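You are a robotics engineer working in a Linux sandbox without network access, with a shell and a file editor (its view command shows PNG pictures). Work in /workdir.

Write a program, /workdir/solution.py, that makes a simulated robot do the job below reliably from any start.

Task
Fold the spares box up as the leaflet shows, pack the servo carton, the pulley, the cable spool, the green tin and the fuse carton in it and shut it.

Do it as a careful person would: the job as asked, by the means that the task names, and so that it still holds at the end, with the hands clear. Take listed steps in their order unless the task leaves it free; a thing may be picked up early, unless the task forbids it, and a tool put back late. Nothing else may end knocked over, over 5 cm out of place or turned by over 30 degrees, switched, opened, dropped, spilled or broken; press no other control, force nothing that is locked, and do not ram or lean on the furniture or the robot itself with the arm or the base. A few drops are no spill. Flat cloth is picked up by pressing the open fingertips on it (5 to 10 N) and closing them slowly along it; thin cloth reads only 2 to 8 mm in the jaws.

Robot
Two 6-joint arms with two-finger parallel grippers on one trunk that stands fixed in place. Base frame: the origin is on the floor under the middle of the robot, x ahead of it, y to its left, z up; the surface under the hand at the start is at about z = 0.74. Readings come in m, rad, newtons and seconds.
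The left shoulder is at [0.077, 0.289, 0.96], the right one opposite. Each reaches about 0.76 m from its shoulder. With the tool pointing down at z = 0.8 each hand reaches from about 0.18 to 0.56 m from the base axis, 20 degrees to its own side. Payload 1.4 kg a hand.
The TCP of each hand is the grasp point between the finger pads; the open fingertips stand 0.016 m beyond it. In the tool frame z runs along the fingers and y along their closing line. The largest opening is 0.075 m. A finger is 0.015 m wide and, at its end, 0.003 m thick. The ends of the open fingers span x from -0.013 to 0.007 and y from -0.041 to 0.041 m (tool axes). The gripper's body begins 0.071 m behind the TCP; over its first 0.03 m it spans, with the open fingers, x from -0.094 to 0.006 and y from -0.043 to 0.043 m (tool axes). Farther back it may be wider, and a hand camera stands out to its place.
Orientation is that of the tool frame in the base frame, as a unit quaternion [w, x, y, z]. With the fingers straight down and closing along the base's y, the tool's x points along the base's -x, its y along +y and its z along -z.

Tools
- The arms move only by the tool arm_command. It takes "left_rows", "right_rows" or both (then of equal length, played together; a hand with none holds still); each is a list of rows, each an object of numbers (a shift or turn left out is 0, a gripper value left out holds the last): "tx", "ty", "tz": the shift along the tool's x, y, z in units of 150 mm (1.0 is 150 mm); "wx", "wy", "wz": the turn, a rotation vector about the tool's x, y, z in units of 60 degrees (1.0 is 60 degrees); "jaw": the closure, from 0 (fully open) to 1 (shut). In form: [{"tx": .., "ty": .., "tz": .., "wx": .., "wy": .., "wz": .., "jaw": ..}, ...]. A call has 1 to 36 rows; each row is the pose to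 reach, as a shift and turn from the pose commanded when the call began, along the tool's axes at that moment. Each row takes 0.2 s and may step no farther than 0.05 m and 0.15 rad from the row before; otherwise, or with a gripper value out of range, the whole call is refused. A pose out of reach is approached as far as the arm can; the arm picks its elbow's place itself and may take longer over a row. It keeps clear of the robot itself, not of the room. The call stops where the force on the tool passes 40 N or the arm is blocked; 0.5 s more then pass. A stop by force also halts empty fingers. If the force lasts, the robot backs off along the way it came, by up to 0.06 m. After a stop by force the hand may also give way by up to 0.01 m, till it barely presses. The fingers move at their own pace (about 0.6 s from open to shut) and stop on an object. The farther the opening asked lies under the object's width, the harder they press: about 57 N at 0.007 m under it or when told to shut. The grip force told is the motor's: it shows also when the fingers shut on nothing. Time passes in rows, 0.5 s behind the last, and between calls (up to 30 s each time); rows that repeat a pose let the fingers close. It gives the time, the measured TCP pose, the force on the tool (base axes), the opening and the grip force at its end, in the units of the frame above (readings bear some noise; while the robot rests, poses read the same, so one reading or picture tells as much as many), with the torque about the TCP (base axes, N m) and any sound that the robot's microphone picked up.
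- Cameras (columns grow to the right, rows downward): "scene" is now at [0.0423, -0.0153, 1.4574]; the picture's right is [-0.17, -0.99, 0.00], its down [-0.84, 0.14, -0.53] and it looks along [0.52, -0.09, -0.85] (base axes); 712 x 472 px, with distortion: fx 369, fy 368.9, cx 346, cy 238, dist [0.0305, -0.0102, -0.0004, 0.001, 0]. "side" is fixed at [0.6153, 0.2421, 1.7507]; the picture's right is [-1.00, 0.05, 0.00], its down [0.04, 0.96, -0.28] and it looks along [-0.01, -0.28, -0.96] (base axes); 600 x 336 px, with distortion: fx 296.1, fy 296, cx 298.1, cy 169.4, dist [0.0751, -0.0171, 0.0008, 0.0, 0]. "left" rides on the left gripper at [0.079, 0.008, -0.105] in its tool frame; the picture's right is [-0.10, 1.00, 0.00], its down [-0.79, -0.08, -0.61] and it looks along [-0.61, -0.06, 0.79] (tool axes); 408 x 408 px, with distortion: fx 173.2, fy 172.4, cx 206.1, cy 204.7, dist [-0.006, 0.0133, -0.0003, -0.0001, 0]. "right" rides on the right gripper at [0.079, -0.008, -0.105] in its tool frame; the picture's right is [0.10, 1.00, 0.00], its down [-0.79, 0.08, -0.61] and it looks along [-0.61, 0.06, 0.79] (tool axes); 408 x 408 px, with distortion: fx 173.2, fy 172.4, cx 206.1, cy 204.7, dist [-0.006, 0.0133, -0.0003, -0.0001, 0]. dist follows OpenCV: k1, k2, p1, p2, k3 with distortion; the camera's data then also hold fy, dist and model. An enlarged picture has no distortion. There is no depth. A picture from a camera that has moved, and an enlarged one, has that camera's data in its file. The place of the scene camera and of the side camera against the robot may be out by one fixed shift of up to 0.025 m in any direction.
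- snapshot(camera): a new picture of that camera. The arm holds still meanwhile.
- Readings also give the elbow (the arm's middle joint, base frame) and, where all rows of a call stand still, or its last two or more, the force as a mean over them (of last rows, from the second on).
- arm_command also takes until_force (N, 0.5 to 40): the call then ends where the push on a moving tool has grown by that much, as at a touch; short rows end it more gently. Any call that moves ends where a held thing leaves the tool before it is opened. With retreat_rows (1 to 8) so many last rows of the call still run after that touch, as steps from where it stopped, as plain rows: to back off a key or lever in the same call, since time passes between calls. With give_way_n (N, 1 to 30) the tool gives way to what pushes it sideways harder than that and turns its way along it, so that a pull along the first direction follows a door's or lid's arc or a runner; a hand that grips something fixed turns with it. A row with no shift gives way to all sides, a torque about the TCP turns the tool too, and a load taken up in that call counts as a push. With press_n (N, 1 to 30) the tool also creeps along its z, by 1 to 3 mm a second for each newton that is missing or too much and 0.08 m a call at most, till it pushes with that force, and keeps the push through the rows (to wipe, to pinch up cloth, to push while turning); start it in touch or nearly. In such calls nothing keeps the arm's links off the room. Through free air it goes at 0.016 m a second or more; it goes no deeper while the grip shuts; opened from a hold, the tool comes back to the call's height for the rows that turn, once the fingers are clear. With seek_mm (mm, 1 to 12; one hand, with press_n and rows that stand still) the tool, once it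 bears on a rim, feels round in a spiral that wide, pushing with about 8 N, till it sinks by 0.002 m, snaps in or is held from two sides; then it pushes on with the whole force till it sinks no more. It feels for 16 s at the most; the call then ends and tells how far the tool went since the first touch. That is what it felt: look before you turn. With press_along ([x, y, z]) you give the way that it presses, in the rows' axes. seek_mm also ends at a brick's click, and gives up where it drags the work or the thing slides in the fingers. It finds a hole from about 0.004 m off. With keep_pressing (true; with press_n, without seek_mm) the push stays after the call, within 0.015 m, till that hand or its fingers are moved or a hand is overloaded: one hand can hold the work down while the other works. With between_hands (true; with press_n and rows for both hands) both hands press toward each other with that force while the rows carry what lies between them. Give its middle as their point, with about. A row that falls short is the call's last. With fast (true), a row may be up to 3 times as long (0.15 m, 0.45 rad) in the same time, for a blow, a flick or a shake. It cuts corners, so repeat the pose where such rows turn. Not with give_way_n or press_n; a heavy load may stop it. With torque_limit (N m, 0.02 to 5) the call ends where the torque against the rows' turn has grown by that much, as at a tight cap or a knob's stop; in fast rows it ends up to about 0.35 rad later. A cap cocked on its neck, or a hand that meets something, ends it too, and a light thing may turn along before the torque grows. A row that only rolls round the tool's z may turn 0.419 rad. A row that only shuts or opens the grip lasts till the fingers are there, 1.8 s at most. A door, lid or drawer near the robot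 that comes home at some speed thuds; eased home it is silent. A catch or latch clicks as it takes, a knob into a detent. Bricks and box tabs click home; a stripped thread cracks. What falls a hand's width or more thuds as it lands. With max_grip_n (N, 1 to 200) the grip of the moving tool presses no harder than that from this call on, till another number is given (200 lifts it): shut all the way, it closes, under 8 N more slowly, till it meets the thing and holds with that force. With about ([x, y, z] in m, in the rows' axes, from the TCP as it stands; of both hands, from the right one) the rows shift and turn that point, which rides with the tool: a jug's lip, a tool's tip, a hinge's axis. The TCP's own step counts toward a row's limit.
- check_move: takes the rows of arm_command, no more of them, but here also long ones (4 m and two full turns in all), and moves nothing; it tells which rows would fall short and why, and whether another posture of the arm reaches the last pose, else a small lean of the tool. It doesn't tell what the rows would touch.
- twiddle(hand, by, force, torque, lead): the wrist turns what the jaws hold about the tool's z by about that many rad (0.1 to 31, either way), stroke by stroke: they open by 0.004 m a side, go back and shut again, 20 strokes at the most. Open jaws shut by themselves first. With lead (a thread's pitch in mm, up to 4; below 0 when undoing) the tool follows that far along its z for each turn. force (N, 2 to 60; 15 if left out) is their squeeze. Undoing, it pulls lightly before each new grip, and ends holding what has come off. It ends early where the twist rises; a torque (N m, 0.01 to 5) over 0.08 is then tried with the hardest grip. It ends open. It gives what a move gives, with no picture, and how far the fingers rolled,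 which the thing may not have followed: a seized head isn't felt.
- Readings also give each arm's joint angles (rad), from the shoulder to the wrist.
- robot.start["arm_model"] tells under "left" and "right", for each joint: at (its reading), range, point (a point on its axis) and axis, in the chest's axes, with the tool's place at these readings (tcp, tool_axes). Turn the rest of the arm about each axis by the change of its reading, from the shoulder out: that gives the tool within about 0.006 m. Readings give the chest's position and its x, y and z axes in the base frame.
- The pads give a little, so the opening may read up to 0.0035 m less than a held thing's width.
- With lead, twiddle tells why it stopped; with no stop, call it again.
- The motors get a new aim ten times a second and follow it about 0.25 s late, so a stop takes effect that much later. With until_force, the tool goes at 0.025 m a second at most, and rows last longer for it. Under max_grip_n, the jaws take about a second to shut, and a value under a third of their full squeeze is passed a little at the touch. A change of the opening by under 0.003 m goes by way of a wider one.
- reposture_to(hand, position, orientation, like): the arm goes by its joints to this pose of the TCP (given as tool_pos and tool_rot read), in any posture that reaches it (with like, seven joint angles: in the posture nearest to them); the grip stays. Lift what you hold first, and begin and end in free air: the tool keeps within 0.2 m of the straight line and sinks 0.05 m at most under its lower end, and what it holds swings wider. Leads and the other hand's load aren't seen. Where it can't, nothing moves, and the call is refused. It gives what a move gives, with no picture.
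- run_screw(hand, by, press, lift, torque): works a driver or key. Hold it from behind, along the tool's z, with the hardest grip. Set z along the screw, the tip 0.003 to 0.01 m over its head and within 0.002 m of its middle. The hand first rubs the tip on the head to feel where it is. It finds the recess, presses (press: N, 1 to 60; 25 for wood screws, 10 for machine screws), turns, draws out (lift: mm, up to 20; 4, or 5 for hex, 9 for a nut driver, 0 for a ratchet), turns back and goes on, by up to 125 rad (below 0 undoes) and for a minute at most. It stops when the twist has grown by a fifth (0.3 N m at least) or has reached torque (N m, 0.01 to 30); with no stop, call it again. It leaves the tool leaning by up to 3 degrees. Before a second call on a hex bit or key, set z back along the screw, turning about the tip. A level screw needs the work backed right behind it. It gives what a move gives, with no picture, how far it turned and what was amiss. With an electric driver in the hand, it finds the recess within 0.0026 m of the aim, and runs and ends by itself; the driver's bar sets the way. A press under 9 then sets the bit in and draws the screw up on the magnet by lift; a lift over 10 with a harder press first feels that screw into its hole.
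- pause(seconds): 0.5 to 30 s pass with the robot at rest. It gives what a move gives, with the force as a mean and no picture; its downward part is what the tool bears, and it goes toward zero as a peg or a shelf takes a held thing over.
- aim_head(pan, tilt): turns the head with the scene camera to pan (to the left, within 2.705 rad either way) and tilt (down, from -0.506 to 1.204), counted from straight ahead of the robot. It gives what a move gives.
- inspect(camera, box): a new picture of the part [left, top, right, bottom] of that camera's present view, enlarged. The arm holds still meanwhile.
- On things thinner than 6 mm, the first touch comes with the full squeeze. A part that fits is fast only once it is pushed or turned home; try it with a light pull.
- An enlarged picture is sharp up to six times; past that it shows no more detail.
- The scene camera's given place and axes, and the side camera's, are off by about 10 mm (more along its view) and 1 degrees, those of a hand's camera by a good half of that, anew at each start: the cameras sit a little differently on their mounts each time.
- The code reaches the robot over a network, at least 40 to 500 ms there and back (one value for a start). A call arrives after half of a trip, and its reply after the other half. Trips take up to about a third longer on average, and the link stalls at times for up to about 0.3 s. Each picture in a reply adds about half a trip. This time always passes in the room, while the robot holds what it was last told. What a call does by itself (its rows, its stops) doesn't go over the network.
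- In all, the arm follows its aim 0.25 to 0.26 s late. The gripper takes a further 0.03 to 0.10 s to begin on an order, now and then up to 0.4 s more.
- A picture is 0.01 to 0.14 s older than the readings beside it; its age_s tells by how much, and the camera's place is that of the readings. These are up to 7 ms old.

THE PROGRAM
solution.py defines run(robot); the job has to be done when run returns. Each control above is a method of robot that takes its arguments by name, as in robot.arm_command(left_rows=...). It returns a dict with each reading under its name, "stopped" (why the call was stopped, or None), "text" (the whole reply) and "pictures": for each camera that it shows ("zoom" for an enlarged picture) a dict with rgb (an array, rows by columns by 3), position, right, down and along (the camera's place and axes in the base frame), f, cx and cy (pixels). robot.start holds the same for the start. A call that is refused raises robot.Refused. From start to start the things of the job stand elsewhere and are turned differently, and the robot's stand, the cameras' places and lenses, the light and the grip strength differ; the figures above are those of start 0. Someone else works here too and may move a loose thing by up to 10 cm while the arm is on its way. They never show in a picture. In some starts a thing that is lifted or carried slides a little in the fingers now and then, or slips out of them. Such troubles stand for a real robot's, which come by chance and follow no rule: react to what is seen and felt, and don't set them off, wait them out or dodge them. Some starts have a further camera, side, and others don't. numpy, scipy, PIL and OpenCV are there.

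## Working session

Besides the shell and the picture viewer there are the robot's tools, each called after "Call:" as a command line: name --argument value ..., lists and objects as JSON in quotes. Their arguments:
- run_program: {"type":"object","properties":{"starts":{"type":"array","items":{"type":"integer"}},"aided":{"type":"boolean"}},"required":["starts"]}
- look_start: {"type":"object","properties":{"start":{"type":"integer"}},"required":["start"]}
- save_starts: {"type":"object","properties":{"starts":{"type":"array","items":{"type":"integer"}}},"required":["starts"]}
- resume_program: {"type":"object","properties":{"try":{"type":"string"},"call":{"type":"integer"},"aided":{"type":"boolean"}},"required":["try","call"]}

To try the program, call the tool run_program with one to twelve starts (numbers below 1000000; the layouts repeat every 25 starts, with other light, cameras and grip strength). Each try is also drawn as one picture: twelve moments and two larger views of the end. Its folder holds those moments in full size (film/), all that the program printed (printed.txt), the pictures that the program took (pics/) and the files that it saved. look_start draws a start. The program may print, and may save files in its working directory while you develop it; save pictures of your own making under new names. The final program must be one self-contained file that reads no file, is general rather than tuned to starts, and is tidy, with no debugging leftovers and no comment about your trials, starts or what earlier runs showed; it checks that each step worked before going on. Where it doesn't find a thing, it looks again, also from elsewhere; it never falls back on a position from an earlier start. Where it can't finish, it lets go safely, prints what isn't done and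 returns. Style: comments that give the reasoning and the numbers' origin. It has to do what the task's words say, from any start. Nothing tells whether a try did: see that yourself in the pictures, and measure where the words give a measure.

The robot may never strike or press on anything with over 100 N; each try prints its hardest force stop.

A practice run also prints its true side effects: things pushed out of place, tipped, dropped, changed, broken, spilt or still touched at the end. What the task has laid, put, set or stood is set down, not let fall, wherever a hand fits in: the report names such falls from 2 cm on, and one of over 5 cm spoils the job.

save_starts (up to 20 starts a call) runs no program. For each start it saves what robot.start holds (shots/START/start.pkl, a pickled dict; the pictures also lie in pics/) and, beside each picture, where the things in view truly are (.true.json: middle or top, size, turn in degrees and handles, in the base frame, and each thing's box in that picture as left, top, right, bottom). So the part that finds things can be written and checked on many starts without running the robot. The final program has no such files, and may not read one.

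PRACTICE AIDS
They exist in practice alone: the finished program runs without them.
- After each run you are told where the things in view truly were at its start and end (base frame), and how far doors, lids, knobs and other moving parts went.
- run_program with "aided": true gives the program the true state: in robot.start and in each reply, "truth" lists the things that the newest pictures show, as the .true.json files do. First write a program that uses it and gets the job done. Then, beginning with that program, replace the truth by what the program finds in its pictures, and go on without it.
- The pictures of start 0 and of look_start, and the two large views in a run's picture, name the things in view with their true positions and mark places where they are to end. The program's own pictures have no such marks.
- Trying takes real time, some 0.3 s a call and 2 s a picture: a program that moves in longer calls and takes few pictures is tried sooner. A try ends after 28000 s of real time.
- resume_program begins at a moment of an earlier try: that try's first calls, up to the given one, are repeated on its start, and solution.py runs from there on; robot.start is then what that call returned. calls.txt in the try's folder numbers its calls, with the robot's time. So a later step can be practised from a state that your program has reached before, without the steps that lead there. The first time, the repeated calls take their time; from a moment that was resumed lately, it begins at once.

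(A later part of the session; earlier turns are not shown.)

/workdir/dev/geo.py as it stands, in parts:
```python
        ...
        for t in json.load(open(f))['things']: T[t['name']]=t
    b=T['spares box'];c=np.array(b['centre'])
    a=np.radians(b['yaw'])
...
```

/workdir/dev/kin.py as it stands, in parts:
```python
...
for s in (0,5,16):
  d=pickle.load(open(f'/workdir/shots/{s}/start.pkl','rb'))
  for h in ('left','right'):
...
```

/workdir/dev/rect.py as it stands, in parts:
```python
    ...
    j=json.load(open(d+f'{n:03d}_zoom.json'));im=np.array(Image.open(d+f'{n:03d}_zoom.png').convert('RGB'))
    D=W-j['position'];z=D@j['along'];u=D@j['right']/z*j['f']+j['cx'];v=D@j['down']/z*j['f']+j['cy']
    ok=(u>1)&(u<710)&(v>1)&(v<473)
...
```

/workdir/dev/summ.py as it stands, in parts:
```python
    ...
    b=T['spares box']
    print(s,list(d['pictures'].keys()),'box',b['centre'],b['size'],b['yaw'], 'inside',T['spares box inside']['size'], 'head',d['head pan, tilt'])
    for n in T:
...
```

View /workdir/dev/rect.png

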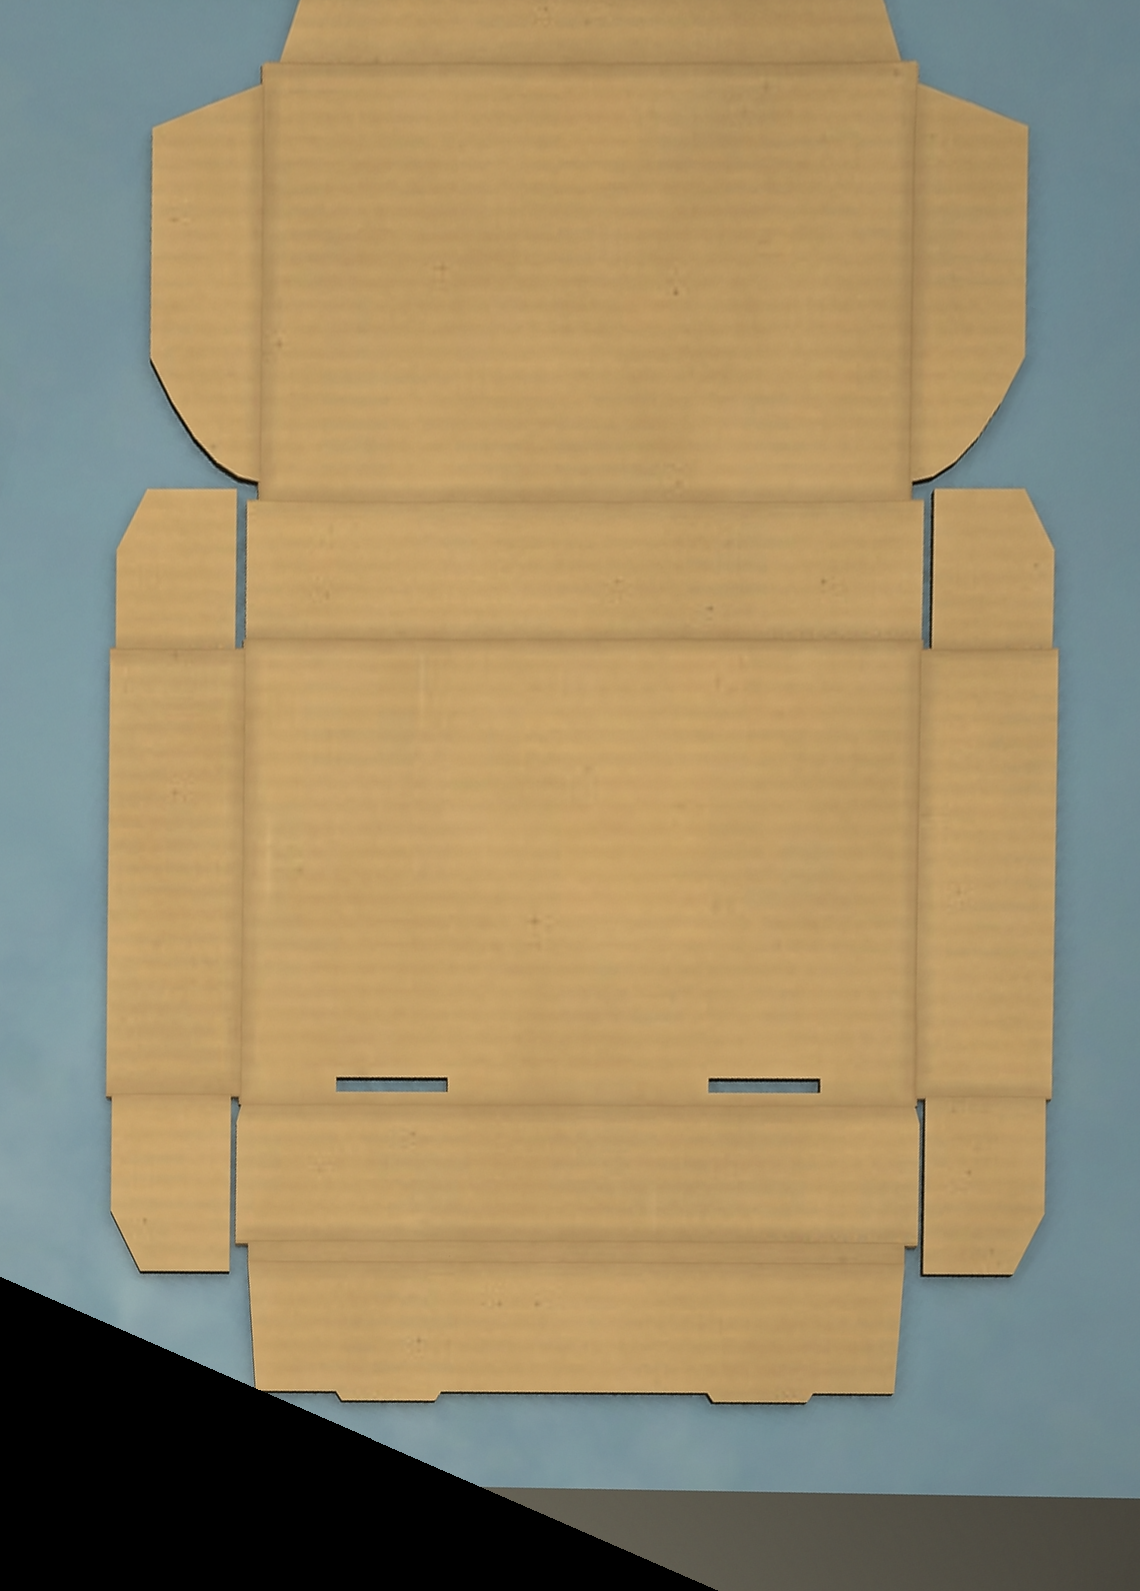

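```bash
cd /workdir; cat > dev/top.py <<'E'
import pickle,numpy as np,cv2,json,glob
from PIL import Image
def proj(p,W):
    D=W-p['position'];z=D@p['along'];x=D@p['right']/z;y=D@p['down']/z
    k=p.get('dist',np.zeros(5));r2=x*x+y*y;g=1+k[0]*r2+k[1]*r2*r2
    return (x*g)*p['f']+p['cx'],(y*g)*p.get('fy',p['f'])+p['cy'],(z>0)&(r2<2)
S=250
M=np.zeros((5*275,5*375,3),np.uint8)
for s in range(25):
    d=pickle.load(open(f'shots/{s}/start.pkl','rb'))
    Y,X=np.meshgrid(0.75-np.arange(375)/S,1.05-np.arange(275)/S)
    W=np.stack([X,Y,X*0+0.74],-1);best=np.zeros(X.shape)-1e9;out=np.zeros(X.shape+(3,),np.uint8)
    for c in ('side','scene','left','right'):
        p=d['pictures'][c];u,v,ok=proj(p,W);h,w=p['rgb'].shape[:2];ok&=(u>0)&(u<w-1)&(v>0)&(v<h-1)
        r=cv2.remap(p['rgb'],u.astype('f4'),v.astype('f4'),cv2.INTER_LINEAR)
        f=r.astype(float);sc=np.abs(f[...,0]-f[...,2])/(f.sum(-1)+60)+{'side':.05,'scene':.05,'left':0,'right':0}[c];sc[~ok]=-1e9
        sc=cv2.blur(np.maximum(sc,-1),(7,7))
        m=(sc>best)&ok;out[m]=r[m];best[m]=sc[m]
    px=lambda x,y:(int((0.75-y)*S),int((1.05-x)*S))
    for y in (-.3,.3):
        cv2.circle(out,px(.06,y),4,(255,0,0),-1);cv2.circle(out,px(.06,y),int(.5*S),(255,255,255),1)
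    cv2.putText(out,str(s),(5,25),0,0.8,(255,255,0),2)
    M[(s//5)*275:(s//5+1)*275,(s%5)*375:(s%5+1)*375]=out
Image.fromarray(M).save('dev/a.png')
E
python3 dev/top.py
```

```text
(no output)
```

View /workdir/dev/a.png

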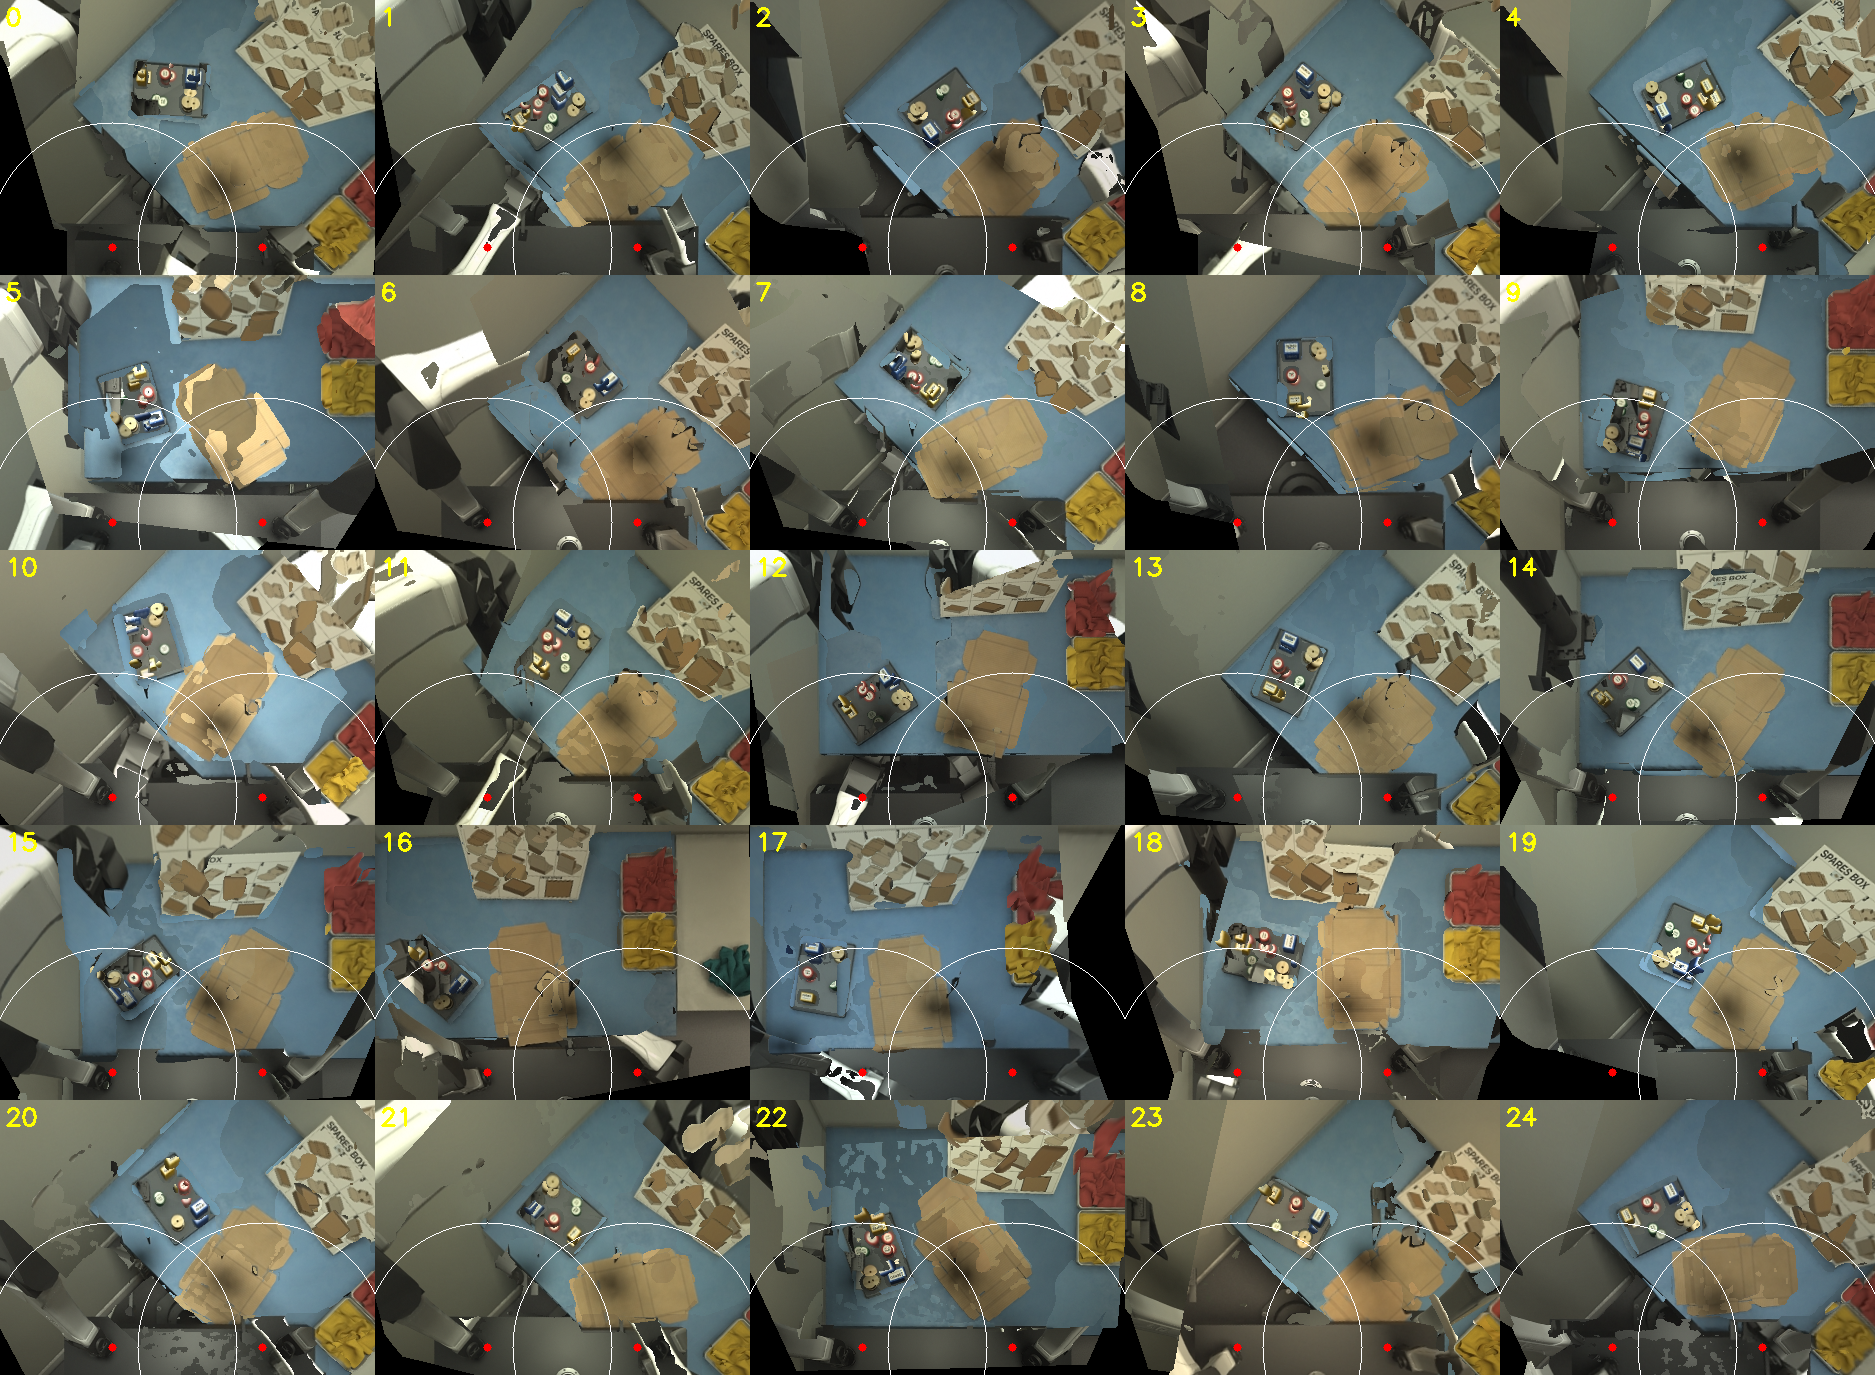

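```bash
cd /workdir
cat > dev/lib.py <<'E'
import math
import numpy as np
import cv2
from scipy.spatial.transform import Rotation, Slerp

UP = np.array([0.0, 0.0, 1.0])
TABLE_Z = 0.740
TIP = 0.016

def unit(v):
    v = np.asarray(v, float)
    return v / np.linalg.norm(v)

def rot(axis, deg):
    return Rotation.from_rotvec(unit(axis) * math.radians(deg)).as_matrix()

def pose(p, R):
    T = np.eye(4)
    T[:3, :3], T[:3, 3] = R, p
    return T

def apply(T, p):
    return np.asarray(p, float) @ T[:3, :3].T + T[:3, 3]

def turn_between(A, B):
    return float(np.linalg.norm(Rotation.from_matrix(A[:3, :3].T @ B[:3, :3]).as_rotvec()))

def blend(A, B, s):
    w = Rotation.from_matrix(A[:3, :3].T @ B[:3, :3]).as_rotvec()
    return pose(A[:3, 3] + s * (B[:3, 3] - A[:3, 3]), A[:3, :3] @ Rotation.from_rotvec(s * w).as_matrix())

def axes(z, x):
    z = unit(z)
    x = unit(np.asarray(x, float) - np.dot(x, z) * z)
    return np.column_stack([x, np.cross(z, x), z])

SIDE = {'left': 1.0, 'right': -1.0}
UPPER, FORE, FORE_SKEW = 0.264, math.hypot(0.245, 0.06), math.atan2(0.06, 0.245)
LOW = np.array([-2.583, -1.536, 0.035, -1.536, 0.035, -2.059])
HIGH = np.array([3.019, 2.059, 3.054, 1.536, 3.107, 2.059])

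def joints_for(side, T):
    s = SIDE[side]
    x, z = T[:3, 0], T[:3, 2]
    c = T[:3, 3] - 0.1662 * z - 0.044 * x - np.array([0.06, 0.3 * s, 0.96])
    az = math.atan2(c[1], c[0])
    e_r, e_s = np.array([math.cos(az), math.sin(az), 0]), np.array([-math.sin(az), math.cos(az), 0])
    yaw = math.asin(np.clip(z @ e_s, -1, 1))
    pitch = math.atan2(-z[2], z @ e_r)
    r = math.hypot(c[0], c[1]) - 0.02 - 0.074 * math.cos(pitch)
    h = c[2] + 0.074 * math.sin(pitch)
    d = math.hypot(r, h)
    k = (d * d - UPPER ** 2 - FORE ** 2) / (2 * UPPER * FORE)
    if abs(k) > 1:
        return None
    bend = math.acos(k)
    q2 = math.atan2(r, h) - math.atan2(FORE * math.sin(bend), UPPER + FORE * math.cos(bend))
    q3 = bend + FORE_SKEW
    q4 = pitch - (q2 + q3 - math.pi / 2)
    x0 = -math.sin(pitch) * e_r - math.cos(pitch) * UP
    roll = math.atan2(np.cross(x0, x) @ z, x0 @ x)
    return np.array([-s * az, q2, q3, q4, math.pi / 2 + s * yaw, -s * roll])

def margin(side, T):
    q = joints_for(side, T)
    if q is None:
        return -1.0
    return float(min((q - LOW).min(), (HIGH - q).min(), q[2] - FORE_SKEW - 0.15))

class Rig:
    def __init__(self, robot):
        self.robot = robot
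        self.read(robot.start)
        self.cmd = {h: self.at[h].copy() for h in SIDE}
        self.jaw = {h: 0.0 for h in SIDE}

    def read(self, r):
        self.last = r
        if 'left_tool_pos' in r:
            self.at, self.force, self.width = {}, {}, {}
            for h in SIDE:
                w, x, y, z = r[h + '_tool_rot']
                self.at[h] = pose(r[h + '_tool_pos'], Rotation.from_quat([x, y, z, w]).as_matrix())
                self.force[h] = np.array(r[h + '_ft_force'])
                self.width[h] = r[h + '_grip_width']
        return r

    def play(self, paths, jaw=None, step=0.02, turn=0.12, hold=0, **options):
        """paths: hand -> list of poses (equal length)."""
        rows = {h: [] for h in paths}
        prev = {h: self.cmd[h] for h in paths}
        for i in range(len(next(iter(paths.values())))):
            n = max(1, *(math.ceil(max(np.linalg.norm(p[i][:3, 3] - prev[h][:3, 3]) / step,
                                       turn_between(p[i], prev[h]) / turn) - 1e-6) for h, p in paths.items()))
            for h, p in paths.items():
                rows[h] += [blend(prev[h], p[i], (k + 1) / n) for k in range(n)]
                prev[h] = p[i]
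        for h in paths:
            rows[h] += [rows[h][-1]] * hold
        self.jaw.update(jaw or {})
        for i in range(0, len(next(iter(rows.values()))), 36):
            args = {}
            for h in paths:
                inv, out = np.linalg.inv(self.cmd[h]), []
                for T in rows[h][i:i + 36]:
                    D = inv @ T
                    v = np.r_[D[:3, 3] / 0.15, Rotation.from_matrix(D[:3, :3]).as_rotvec() / (math.pi / 3), self.jaw[h]]
                    out.append(dict(zip(('tx', 'ty', 'tz', 'wx', 'wy', 'wz', 'jaw'), map(float, v))))
                args[h + '_rows'] = out
            r = self.read(self.robot.arm_command(**args, **options))
            if r['stopped']:
                for h in paths:
                    if "on the row's line" in r['stopped']:
                        line = [self.cmd[h]] + rows[h][i:i + 36]
                        fine = [blend(a, b, s) for a, b in zip(line, line[1:]) for s in np.linspace(0, 1, 21)]
                        self.cmd[h] = min(fine, key=lambda T: np.linalg.norm(T[:3, 3] - self.at[h][:3, 3]))
                    else:
                        self.cmd[h] = self.at[h].copy()
                return r['stopped']
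            for h in paths:
                self.cmd[h] = rows[h][i:i + 36][-1]
        return None

    def jump(self, h, T):
        x, y, z, w = Rotation.from_matrix(T[:3, :3]).as_quat()
        r = self.read(self.robot.reposture_to(hand=h, position=[float(v) for v in T[:3, 3]], orientation=[float(w), float(x), float(y), float(z)]))
        self.cmd[h] = self.at[h].copy() if r['stopped'] else T.copy()
        return r['stopped']
E
cat > dev/dbg.py <<'E'
np.set_printoptions(precision=1,suppress=True,linewidth=200)
def truth_of(r): return {t['name'].replace('spares box ',''):t for t in r.get('truth',[])}
def true_box(r):
    T=truth_of(r);b=T['spares box']
    return pose([b['centre'][0],b['centre'][1],TABLE_Z],rot(UP,b['yaw']))
def angles(r):
    T=truth_of(r)
    s=' '.join(f"{''.join(w[0] for w in n.split())}={t['now']:.0f}" for n,t in T.items() if 'now' in t)
    if 'spares box' in T:
        b=T['spares box'];s+=f" box {b['centre']} y{b['yaw']:.0f} t{b['tilt']}"
    return s
def tip_in(B,T): return apply(np.linalg.inv(B),apply(T,[0,0,TIP]))*1000
def say(tag,g,B,*hs):
    print(f"{tag} t={g.last.get('time_s')}",*[f"{h[0]} at{tip_in(B,g.at[h])} cmd{tip_in(B,g.cmd[h])} F{B[:3,:3].T@g.force[h]} w{g.width[h]*1000:.0f}" for h in hs],angles(g.last),g.last['stopped'] or '', *[l for l in g.last['text'].split('\n') if 'reach' in l or 'sound' in l or 'click' in l or 'heard' in l])
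def P(B,tip,z,x):
    R=B[:3,:3]@axes(z,x)
    return pose(apply(B,np.array(tip,float)/1000)-TIP*R[:,2],R)
def zoom(g,cam,p,size):
    c=g.robot.snapshot(camera=cam)['pictures'][cam] if cam not in CAMS else CAMS[cam]
    if cam in('side','scene'): CAMS[cam]=c
    d=np.array(p)-c['position'];z=d@c['along'];u=d@c['right']/z*c['f']+c['cx'];v=d@c['down']/z*c['f']+c['cy'];k=size/2/z*c['f']
    H,W=c['rgb'].shape[:2];a=k*W/H
    return g.robot.inspect(camera=cam,box=[int(max(0,u-a)),int(max(0,v-k)),int(min(W,u+a)),int(min(H,v+k))])
CAMS={}
E
cat > dev/mk.sh <<'E'
#!/bin/sh
cd /workdir/dev; cat "$@" > ../solution.py; python3 -m py_compile ../solution.py
E
chmod +x dev/mk.sh
cat > dev/t_ik.py <<'E'
exec(open('/workdir/dev/lib.py').read())
import pickle
np.set_printoptions(precision=3,suppress=True)
d=pickle.load(open('/workdir/shots/0/start.pkl','rb'))
for h in SIDE:
    m=d['arm_model'][h];q0=np.array(m['at']);P=np.array(m['point']);A=np.array(m['axis'])
    for q in ([.3,.5,0,1.2,.4,1.2,.7],[-.3,.9,0,1.0,-.4,2.2,-1.7]):
        R=np.eye(3);t=np.zeros(3)
        for i in (0,1,3,4,5,6):
            a=R@A[i];p=R@P[i]+t;r=Rotation.from_rotvec(unit(a)*(q[i]-q0[i])).as_matrix();R=r@R;t=r@(t-p)+p
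        print(q,joints_for(h,pose(R@m['tcp']+t+[0,0,.96],R@np.array(m['tool_axes']).T)))
E
python3 dev/t_ik.py
cat > dev/exp1.py <<'E'
def run(robot):
    g=Rig(robot);B=true_box(robot.start)
    # finger shape
    g.jump('left',P(B,[-150,0,220],[0,0,-1],[0,-1,0]))
    g.jump('right',pose([.36,-.1,1.05],axes([0,1,0],[-.85,0,-.52])))
    robot.aim_head(pan=-0.2,tilt=0.85)
    zoom(g,'scene',apply(g.at['right'],[0,0,-.04]),.16)
    g.jump('right',pose([.36,-.1,1.05],axes([0,1,0],[.52,0,-.85])))
    zoom(g,'scene',apply(g.at['right'],[0,0,-.04]),.16)
    zoom(g,'scene',apply(g.at['right'],[0,0,-.08]),.28)
    CAMS.clear()
    robot.aim_head(pan=0.2,tilt=1.15)
    g.play({'left':[P(B,[-30,0,30],[0,0,-1],[0,-1,0])]},step=.04)
    g.play({'left':[P(B,[-30,0,-15],[0,0,-1],[0,-1,0])]},step=.01,hold=2);say('hold',g,B,'left')
    z=[-.5,0,-.866];x=[0,-1,0]
    g.jump('right',P(B,[170,0,100],z,x))
    g.play({'right':[P(B,[170,0,20],z,x)]},jaw={'right':1},step=.03,hold=2);say('above',g,B,'right')
    g.play({'right':[P(B,[170,0,-20],z,x)]},until_force=2);say('touch',g,B,'right')
    z0=tip_in(B,g.at['right'])[2]
    g.play({'right':[P(B,[170,0,z0-1],z,x)]},hold=2);say('on',g,B,'right')
    zoom(g,'scene',apply(B,[.13,0,0]),.15)
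    for xx in (162,158,154,150):
        g.play({'right':[P(B,[xx,0,z0-1],z,x)]},hold=2);say('push',g,B,'right')
    for zz in (3,6,10,15):
        g.play({'right':[P(B,[148,0,z0+zz],z,x)]},hold=2);say('lift',g,B,'right')
    zoom(g,'scene',apply(B,[.13,0,0]),.15)
    for a in (30,50,70,90):
        g.play({'right':[P(B,[111.5+3+33*math.cos(math.radians(a)),0,z0+33*math.sin(math.radians(a))],z,x)]},hold=2);say(f'arc{a}',g,B,'right')
    zoom(g,'scene',apply(B,[.13,0,0]),.15)
    g.play({'right':[P(B,[170,0,z0+35],z,x)]},hold=2);say('off',g,B,'right')
    g.read(robot.pause(seconds=5));say('wait',g,B,'right')
    for xe,ze in ((100,33),(85,28),(78,15),(78,2)):
        g.play({'right':[P(B,[115,0,z0+35],z,x),P(B,[95,0,z0+33],z,x),P(B,[xe,0,z0+ze],z,x)]},step=.01,hold=2);say('over',g,B,'right')
        g.play({'right':[P(B,[95,0,z0+35],z,x),P(B,[160,0,z0+35],z,x)]},hold=2);say('off',g,B,'right')
        g.read(robot.pause(seconds=5));say('wait',g,B,'right')
    zoom(g,'scene',apply(B,[.13,0,0]),.15)
E
dev/mk.sh lib.py dbg.py exp1.py
```

```text
[0.3, 0.5, 0, 1.2, 0.4, 1.2, 0.7] [0.3   0.5   1.199 0.4   1.2   0.7  ]
[-0.3, 0.9, 0, 1.0, -0.4, 2.2, -1.7] [-0.3    0.901  0.999 -0.399  2.2   -1.7  ]
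[0.3, 0.5, 0, 1.2, 0.4, 1.2, 0.7] [0.3 0.5 1.2 0.4 1.2 0.7]
[-0.3, 0.9, 0, 1.0, -0.4, 2.2, -1.7] [-0.3    0.901  0.999 -0.4    2.2   -1.7  ]
```

Call:
run_program --starts '[17]' --aided true

```text
start 17: the program ran to its end; ended at 85 s after 46 calls; force stops 0; side effects: spares box is still touched; picture: runs/006_start17/film.png
truly, at the start (base frame, m): spares box middle [0.297, 0.107, 0.741], turned -83.0 degrees; servo carton middle [0.537, 0.485, 0.757], turned -99.0 degrees; spares box inside top [0.299, 0.107, 0.743], turned -83.0 degrees; pulley middle [0.516, 0.387, 0.756], turned -99.0 degrees; cable spool middle [0.438, 0.502, 0.756], turned -99.0 degrees; green tin middle [0.398, 0.406, 0.756], turned -99.0 degrees; fuse carton middle [0.345, 0.507, 0.755], turned -99.0 degrees; spares box right side middle [0.314, -0.026, 0.741], turned to 0.0 degrees (shut 90.0, open 0.0); spares box right front ear middle [0.213, -0.039, 0.741], turned to -0.0 degrees (shut 90.0, open 0.0); spares box front wall middle [0.198, 0.094, 0.741], turned to -0.0 degrees (shut 90.0, open 0.0); spares box wall top middle [0.173, 0.091, 0.741], turned to -0.0 degrees (shut 90.0, open 0.0); spares box right back ear middle [0.412, -0.013, 0.741], turned to 0.0 degrees (shut 90.0, open 0.0); spares box inner wall middle [0.148, 0.087, 0.741], turned to -0.0 degrees (shut 90.0, open 0.0); spares box back wall middle [0.395, 0.12, 0.741], turned to -0.0 degrees (shut 90.0, open 0.0); spares box left side middle [0.28, 0.24, 0.741], turned to 0.0 degrees (shut 90.0, open 0.0); spares box left front ear middle [0.179, 0.227, 0.741], turned to -0.0 degrees (shut 90.0, open 0.0)
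truly, at the end (base frame, m): spares box middle [0.298, 0.109, 0.742], turned -83.0 degrees; servo carton middle [0.537, 0.485, 0.757], turned -99.0 degrees; spares box inside top [0.299, 0.109, 0.743], turned -83.0 degrees; pulley middle [0.516, 0.387, 0.756], turned -99.0 degrees; cable spool middle [0.438, 0.502, 0.756], turned -99.0 degrees; green tin middle [0.398, 0.406, 0.756], turned -99.0 degrees; fuse carton middle [0.345, 0.507, 0.755], turned -99.0 degrees; spares box right side middle [0.315, -0.024, 0.742], turned to 0.0 degrees (shut 90.0, open 0.0); spares box front wall middle [0.199, 0.096, 0.742], turned to 0.0 degrees (shut 90.0, open 0.0); spares box back wall middle [0.396, 0.122, 0.741], turned to -0.0 degrees (shut 90.0, open 0.0); spares box left side middle [0.28, 0.242, 0.742], turned to 0.0 degrees (shut 90.0, open 0.0); spares box right front ear middle [0.214, -0.037, 0.742], turned to -0.0 degrees (shut 90.0, open 0.0); spares box right back ear middle [0.413, -0.011, 0.742], turned to 0.0 degrees (shut 90.0, open 0.0); spares box wall top middle [0.174, 0.093, 0.742], turned to -0.0 degrees (shut 90.0, open 0.0); spares box left front ear middle [0.179, 0.228, 0.742], turned to 0.0 degrees (shut 90.0, open 0.0); spares box left back ear middle [0.378, 0.254, 0.742], turned to 0.0 degrees (shut 90.0, open 0.0)
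truly, parts that move: spares box right side turns from 90 (shut) to 0 (open) degrees: 0 at the start, 0 to 0 on the way, 0 at the end; spares box right front ear turns from 90 (shut) to 0 (open) degrees: -0 at the start, -0 to -0 on the way, -0 at the end; spares box front wall turns from 90 (shut) to 0 (open) degrees: -0 at the start, -0 to -0 on the way, 0 at the end; spares box wall top turns from 90 (shut) to 0 (open) degrees: -0 at the start, -0 to -0 on the way, -0 at the end; spares box right back ear turns from 90 (shut) to 0 (open) degrees: 0 at the start, 0 to 0 on the way, 0 at the end; spares box inner wall turns from 90 (shut) to 0 (open) degrees: -0 at the start, -0 to -0 on the way, -0 at the end; spares box back wall turns from 90 (shut) to 0 (open) degrees: -0 at the start, -0 to -0 on the way, -0 at the end; spares box left side turns from 90 (shut) to 0 (open) degrees: 0 at the start, 0 to 0 on the way, 0 at the end
lbe=0 box [0.297, 0.107, 0.741] y-83 t0 
arc90 t=33.6 r at[114.4  -1.5  31.1] cmd[114.5   0.   33.6] F[-0.2  0.4 -0.3] w0 rs=0 fw=0 bw=0 ls=0 rbe=0 rfe=-0 wt=-0 lfe=0 lbe=0 box [0.297, 0.107, 0.741] y-83 t0 
off t=35.4 r at[170.1  -0.8  31.8] cmd[170.    0.   35.6] F[ 0.   1.1 -0.8] w0 rs=0 fw=0 bw=0 ls=0 rfe=-0 rbe=0 wt=-0 lfe=0 lbe=0 box [0.297, 0.107, 0.741] y-83 t0 
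wait t=41.0 r at[170.   -0.9  31.8] cmd[170.    0.   35.6] F[0.1 0.9 0.2] w0 rs=0 fw=0 bw=0 ls=0 rfe=-0 rbe=0 wt=-0 lfe=0 lbe=0 box [0.297, 0.107, 0.741] y-83 t0 
over t=44.0 r at[98.6 -0.6 33.7] cmd[100.    0.   33.6] F[ 1.  -0.3  0.6] w0 rs=0 fw=0 bw=0 ls=0 rbe=0 rfe=-0 wt=-0 lfe=0 lbe=0 box [0.297, 0.107, 0.741] y-83 t0 
off t=46.0 r at[160.4  -0.   32.7] cmd[160.    0.   35.6] F[-0.6  0.9 -0.7] w0 rs=0 fw=0 bw=0 ls=0 rbe=0 rfe=-0 wt=-0 lfe=0 lbe=0 box [0.297, 0.107, 0.741] y-83 t0 
wait t=51.7 r at[160.6  -0.1  32.7] cmd[160.    0.   35.6] F[-2.1  0.6  0.1] w0 rs=0 fw=0 bw=0 ls=0 rbe=0 rfe=-0 wt=-0 lfe=0 lbe=0 box [0.297, 0.107, 0.741] y-83 t0 
over t=54.7 r at[86.5 -0.9 29.2] cmd[85.   0.  28.6] F[ 1.1 -0.3  0.5] w0 rs=0 fw=0 bw=0 ls=0 rbe=0 rfe=-0 wt=-0 lfe=0 lbe=0 box [0.297, 0.107, 0.741] y-83 t0 
off t=56.7 r at[159.8   0.4  32.3] cmd[160.    0.   35.6] F[-0.6  0.7 -1. ] w0 rs=0 fw=0 bw=0 ls=0 rbe=0 rfe=-0 wt=-0 lfe=0 lbe=0 box [0.297, 0.107, 0.741] y-83 t0 
wait t=62.4 r at[159.9   0.2  32.3] cmd[160.    0.   35.6] F[ 0.   0.3 -0.5] w0 rs=0 fw=0 bw=0 ls=0 rbe=0 rfe=-0 wt=-0 lfe=0 lbe=0 box [0.297, 0.107, 0.741] y-83 t0 
over t=65.6 r at[79.1 -0.7 16. ] cmd[78.   0.  15.6] F[-0.2 -1.1  1. ] w0 rs=0 fw=0 rbe=0 bw=0 ls=0 rfe=-0 wt=-0 lfe=0 lbe=0 box [0.297, 0.107, 0.741] y-83 t0 
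off t=67.8 r at[160.7  -0.1  30.9] cmd[160.    0.   35.6] F[-0.2  0.8 -0.6] w0 rs=0 fw=0 bw=0 ls=0 rbe=0 rfe=-0 wt=-0 lfe=0 lbe=0 box [0.297, 0.107, 0.741] y-83 t0 
wait t=73.4 r at[160.8  -0.2  31. ] cmd[160.    0.   35.6] F[-1.7  0.9 -1. ] w0 rs=0 fw=0 bw=0 ls=0 rbe=0 rfe=-0 wt=-0 lfe=0 lbe=0 box [0.297, 0.107, 0.741] y-83 t0 
over t=76.9 r at[78.7  0.7  6.7] cmd[78.   0.   2.6] F[1.  0.1 1.4] w0 rs=0 fw=0 rbe=0 bw=-0 ls=0 rfe=-0 wt=-0 lfe=0 lbe=0 box [0.298, 0.109, 0.741] y-83 t0 
off t=79.1 r at[159.   -1.1  31.6] cmd[160.    0.   35.6] F[0.  0.2 0.2] w0 rs=0 fw=0 bw=-0 ls=0 rfe=-0 rbe=0 wt=-0 lfe=0 lbe=0 box [0.298, 0.109, 0.742] y-83 t0 
wait t=84.7 r at[159.2  -1.1  31.6] cmd[160.    0.   35.6] F[-0.6  0.2 -0.9] w0 rs=0 fw=0 bw=-0 ls=0 rfe=-0 rbe=0 wt=-0 lfe=0 lbe=0 box [0.298, 0.109, 0.742] y-83 t0
```

```bash
cd /workdir; cat > dev/mont.py <<'E'
import sys,glob
from PIL import Image,ImageDraw
# usage: mont.py rundir [cols] [width] [first] [last] [pattern]
d=sys.argv[1]
if d=='last': d=sorted(glob.glob('/workdir/runs/*'))[-1]
elif d.isdigit(): d=glob.glob(f'/workdir/runs/{int(d):03d}_*')[0]
a=sys.argv[2:]+[None]*5
cols=int(a[0] or 3);w=int(a[1] or 520);lo=int(a[2] or 1);hi=int(a[3] or 9999);pat=a[4] or ''
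num=lambda f:int(f.split('/')[-1].split('_')[0])
fs=sorted([f for f in glob.glob(d+'/pics/*.png') if lo<=num(f)<=hi and pat in f.split('/')[-1]],key=num)
ims=[Image.open(f).convert('RGB') for f in fs]
h=max(int(i.size[1]*w/i.size[0]) for i in ims); h=min(h,w if all(i.size[0]==i.size[1] for i in ims) else int(w*2/3))
M=Image.new('RGB',(cols*w,-(-len(ims)//cols)*h))
for k,(f,i) in enumerate(zip(fs,ims)):
    s=min(w/i.size[0],h/i.size[1]);i=i.resize((int(i.size[0]*s),int(i.size[1]*s)),Image.LANCZOS)
    ImageDraw.Draw(i).text((3,3),f.split('/')[-1],fill=(255,255,0))
    M.paste(i,((k%cols)*w,(k//cols)*h))
M.save('/workdir/dev/a.png');print(d,len(ims),M.size)
E
python3 dev/mont.py last 3 600 1 999 zoom; head -14 runs/006_start17/printed.txt | cut -c1-120
```

```text
/workdir/runs/006_start17 7 (1800, 1200)
hold t=12.2 l at[-28.5  -0.3   2.9] cmd[-30.   0. -15.] F[ 0.2 -1.2 13.7] w75 fw=0 bw=0 ls=0 wt=-0 lbe=0 lfe=0 iw=-0 rs=
above t=15.1 r at[168.5   2.7  23.1] cmd[170.   0.  20.] F[0.7 0.3 0.1] w0 rs=0 fw=0 bw=0 ls=0 rbe=0 rfe=-0 wt=-0 lbe=0 
touch t=17.0 r at[168.9   0.4   0.6] cmd[170.   0.   1.] F[-0.9  0.5 -0.1] w0 rs=0 fw=0 ls=0 bw=0 rbe=0 rfe=-0 wt=-0 lfe
on t=18.3 r at[169.2   0.6   0.1] cmd[170.    0.   -0.4] F[ 0.  -0.5  1. ] w0 rs=0 fw=0 bw=0 ls=0 rbe=0 rfe=-0 wt=-0 lfe
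push t=19.9 r at[163.3  -1.1   0.5] cmd[162.    0.   -0.4] F[ 2.3 -1.2  2.3] w0 rs=0 fw=0 bw=0 ls=0 rbe=0 rfe=-0 wt=-0 l
push t=21.1 r at[160.8  -0.9   0.5] cmd[158.    0.   -0.4] F[ 0.7 -0.7  1. ] w0 rs=0 fw=0 bw=0 ls=0 rbe=0 rfe=-0 wt=-0 l
push t=22.3 r at[155.1  -0.7   0.9] cmd[154.    0.   -0.4] F[ 0.3 -0.4  0.4] w0 rs=0 fw=0 bw=0 ls=0 rbe=0 rfe=-0 wt=-0 l
push t=23.6 r at[152.6  -0.7   0.8] cmd[150.    0.   -0.4] F[ 2.1 -0.1  0.3] w0 rs=0 fw=0 rbe=0 bw=0 ls=0 rfe=-0 wt=-0 l
lift t=24.8 r at[149.2  -1.    2. ] cmd[148.    0.    3.6] F[ 0.7 -1.1  0.2] w0 rs=0 fw=0 rbe=0 bw=0 ls=0 rfe=-0 wt=-0 l
lift t=26.0 r at[149.4  -2.    2.3] cmd[148.    0.    6.6] F[0.2 0.3 0. ] w0 rs=0 fw=0 rfe=-0 bw=0 ls=0 rbe=0 wt=-0 lfe=
lift t=27.2 r at[148.4  -1.8   6.7] cmd[148.    0.   10.6] F[-0.1  0.4 -1.1] w0 rs=0 fw=0 bw=0 rfe=-0 ls=0 rbe=0 wt=-0 l
lift t=28.5 r at[148.8  -2.1  12.3] cmd[148.    0.   15.6] F[-0.3  0.1  0.5] w0 rs=0 fw=0 bw=0 ls=0 rfe=-0 rbe=0 wt=-0 l
arc30 t=29.9 r at[144.9  -1.2  13.7] cmd[143.1   0.   17.1] F[-0.2 -0.3 -1.1] w0 rs=0 fw=0 bw=0 rbe=0 ls=0 rfe=-0 wt=-0 
arc50 t=31.1 r at[136.2  -1.8  21.2] cmd[135.7   0.   25.8] F[ 0.8  0.1 -0.5] w0 rs=0 fw=0 bw=0 ls=0 rbe=0 rfe=-0 wt=-0 
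```

View /workdir/dev/a.png

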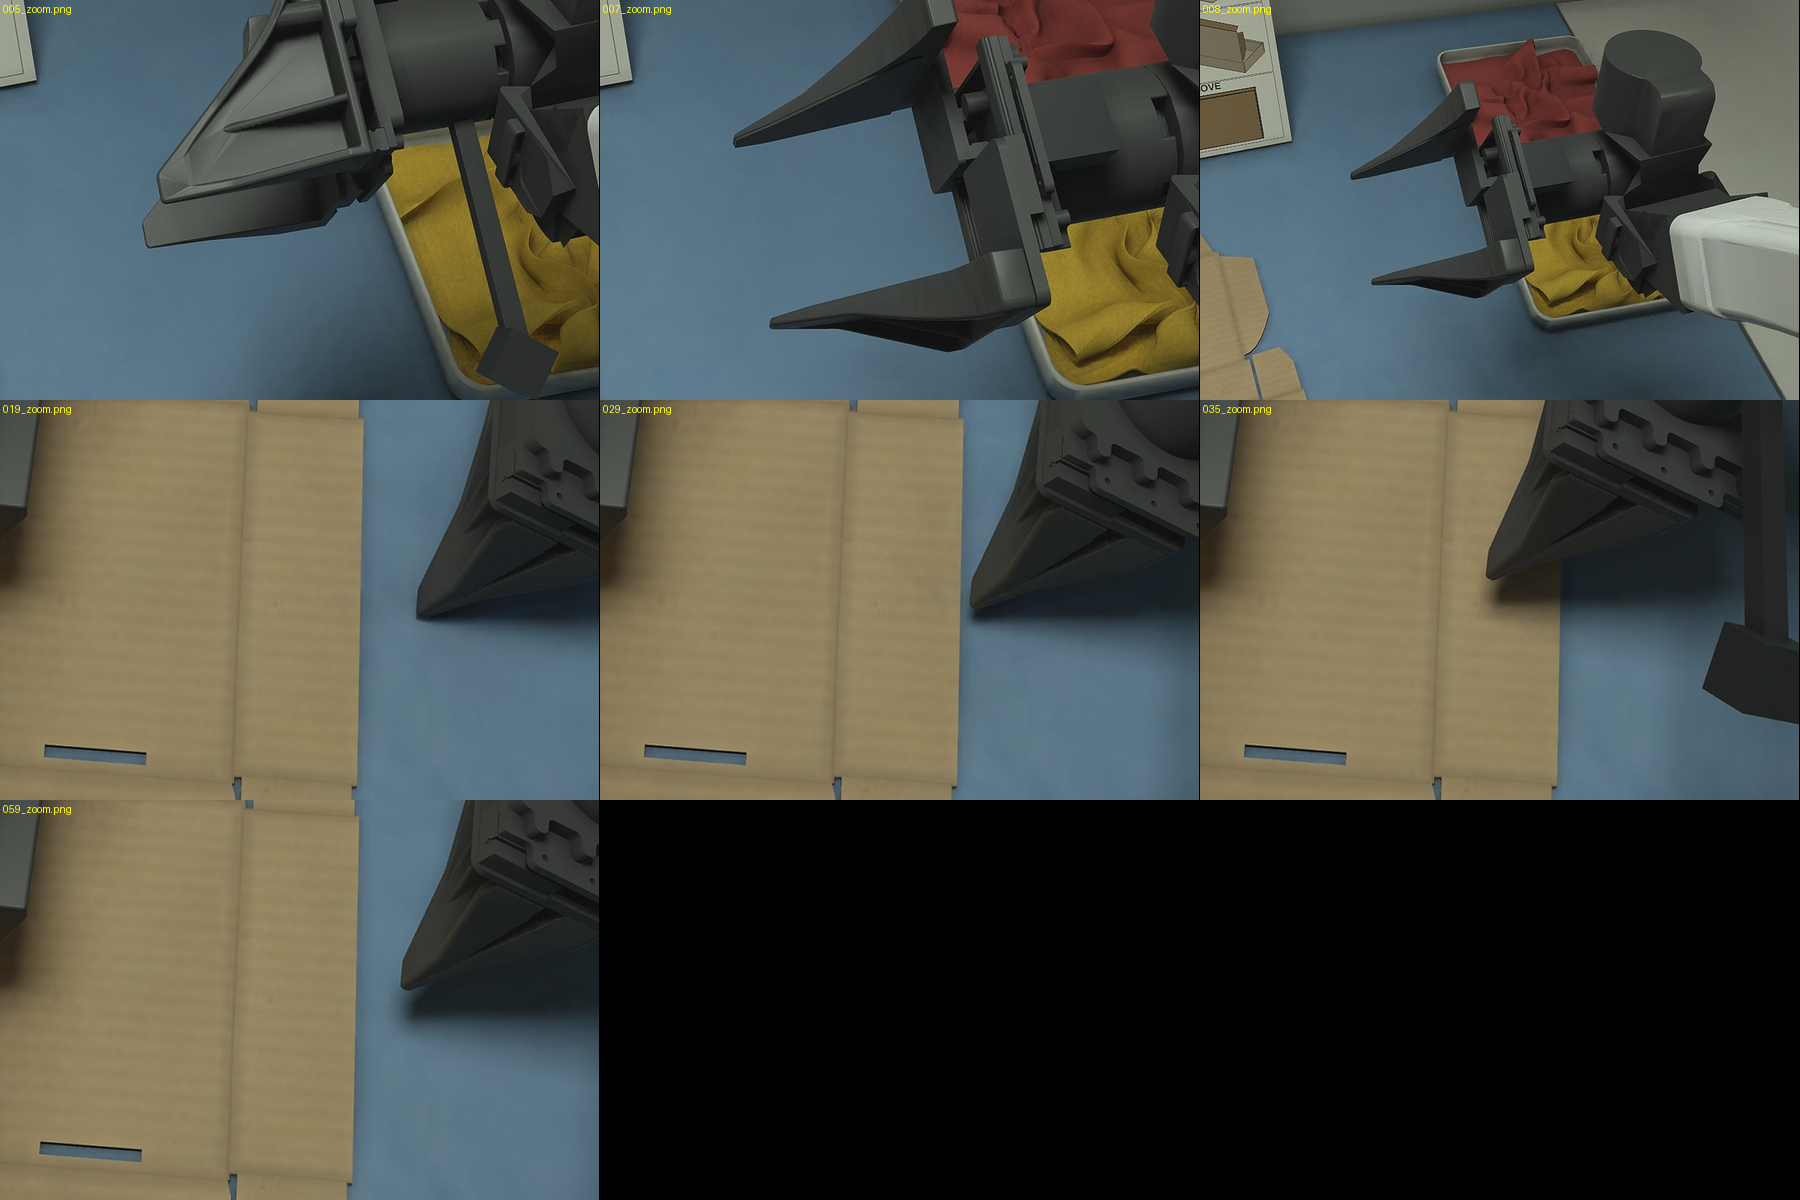

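```bash
cd /workdir; python3 - <<'E'
s=open('dev/dbg.py').read()
s=s.replace("def say(tag,g,B,*hs):\n    print(","def log(*a):\n    with open('log.txt','a') as f: print(*a,file=f)\ndef say(tag,g,B,*hs):\n    log(")
open('dev/dbg.py','w').write(s)
E
cat > dev/exp2.py <<'E'
import pickle
def run(robot):
    g=Rig(robot);B=true_box(robot.start);rng=np.random.default_rng(1);data=[]
    park={'left':pose([.2,.3,1.05],axes([0,0,-1],[-1,0,0])),'right':pose([.2,-.4,1.05],axes([0,0,-1],[-1,0,0]))}
    for h in SIDE: g.jump(h,park[h])
    robot.aim_head(pan=math.atan2(B[1,3],B[0,3]),tilt=1.1)
    data.append(('scene',g.last,robot.snapshot(camera='scene')))
    for h in SIDE:
        n=0;prev=None
        while n<26:
            tip=apply(B,[rng.uniform(-.1,.1),rng.uniform(-.1,.16),rng.uniform(.085,.16)])
            z=rot([*rng.normal(size=2),0],rng.uniform(0,42))@-UP
            T=pose(tip-TIP*z,axes(z,[*rng.normal(size=2),0]))
            if margin(h,T)<.12 or T[0,3]<.26: continue
            cam=apply(T,[.079,0,-.105]);al=T[:3,:3]@[-.61,0,.79]
            if al[2]>-.6 or cam[0]<.24: continue
            q=joints_for(h,T)
            if prev is not None and np.abs(q-prev).max()>1.2: continue
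            try: st=g.jump(h,T)
            except robot.Refused as e: log('refused',e);continue
            prev=q
            if st: log(st)
            if n==13: g.play({h:[T]},jaw={h:1},hold=3)
            r=g.read(robot.pause(seconds=.5))
            data.append((h,r,robot.snapshot(camera=h)));n+=1
            if n in (3,16): data.append((h+'zoom',r,robot.inspect(camera=h,box=[140,140,280,280])))
        g.jump(h,park[h])
    pickle.dump((B,robot.start,data),open('data.pkl','wb'))
E
dev/mk.sh lib.py dbg.py exp2.py
```

```text
(no output)
```

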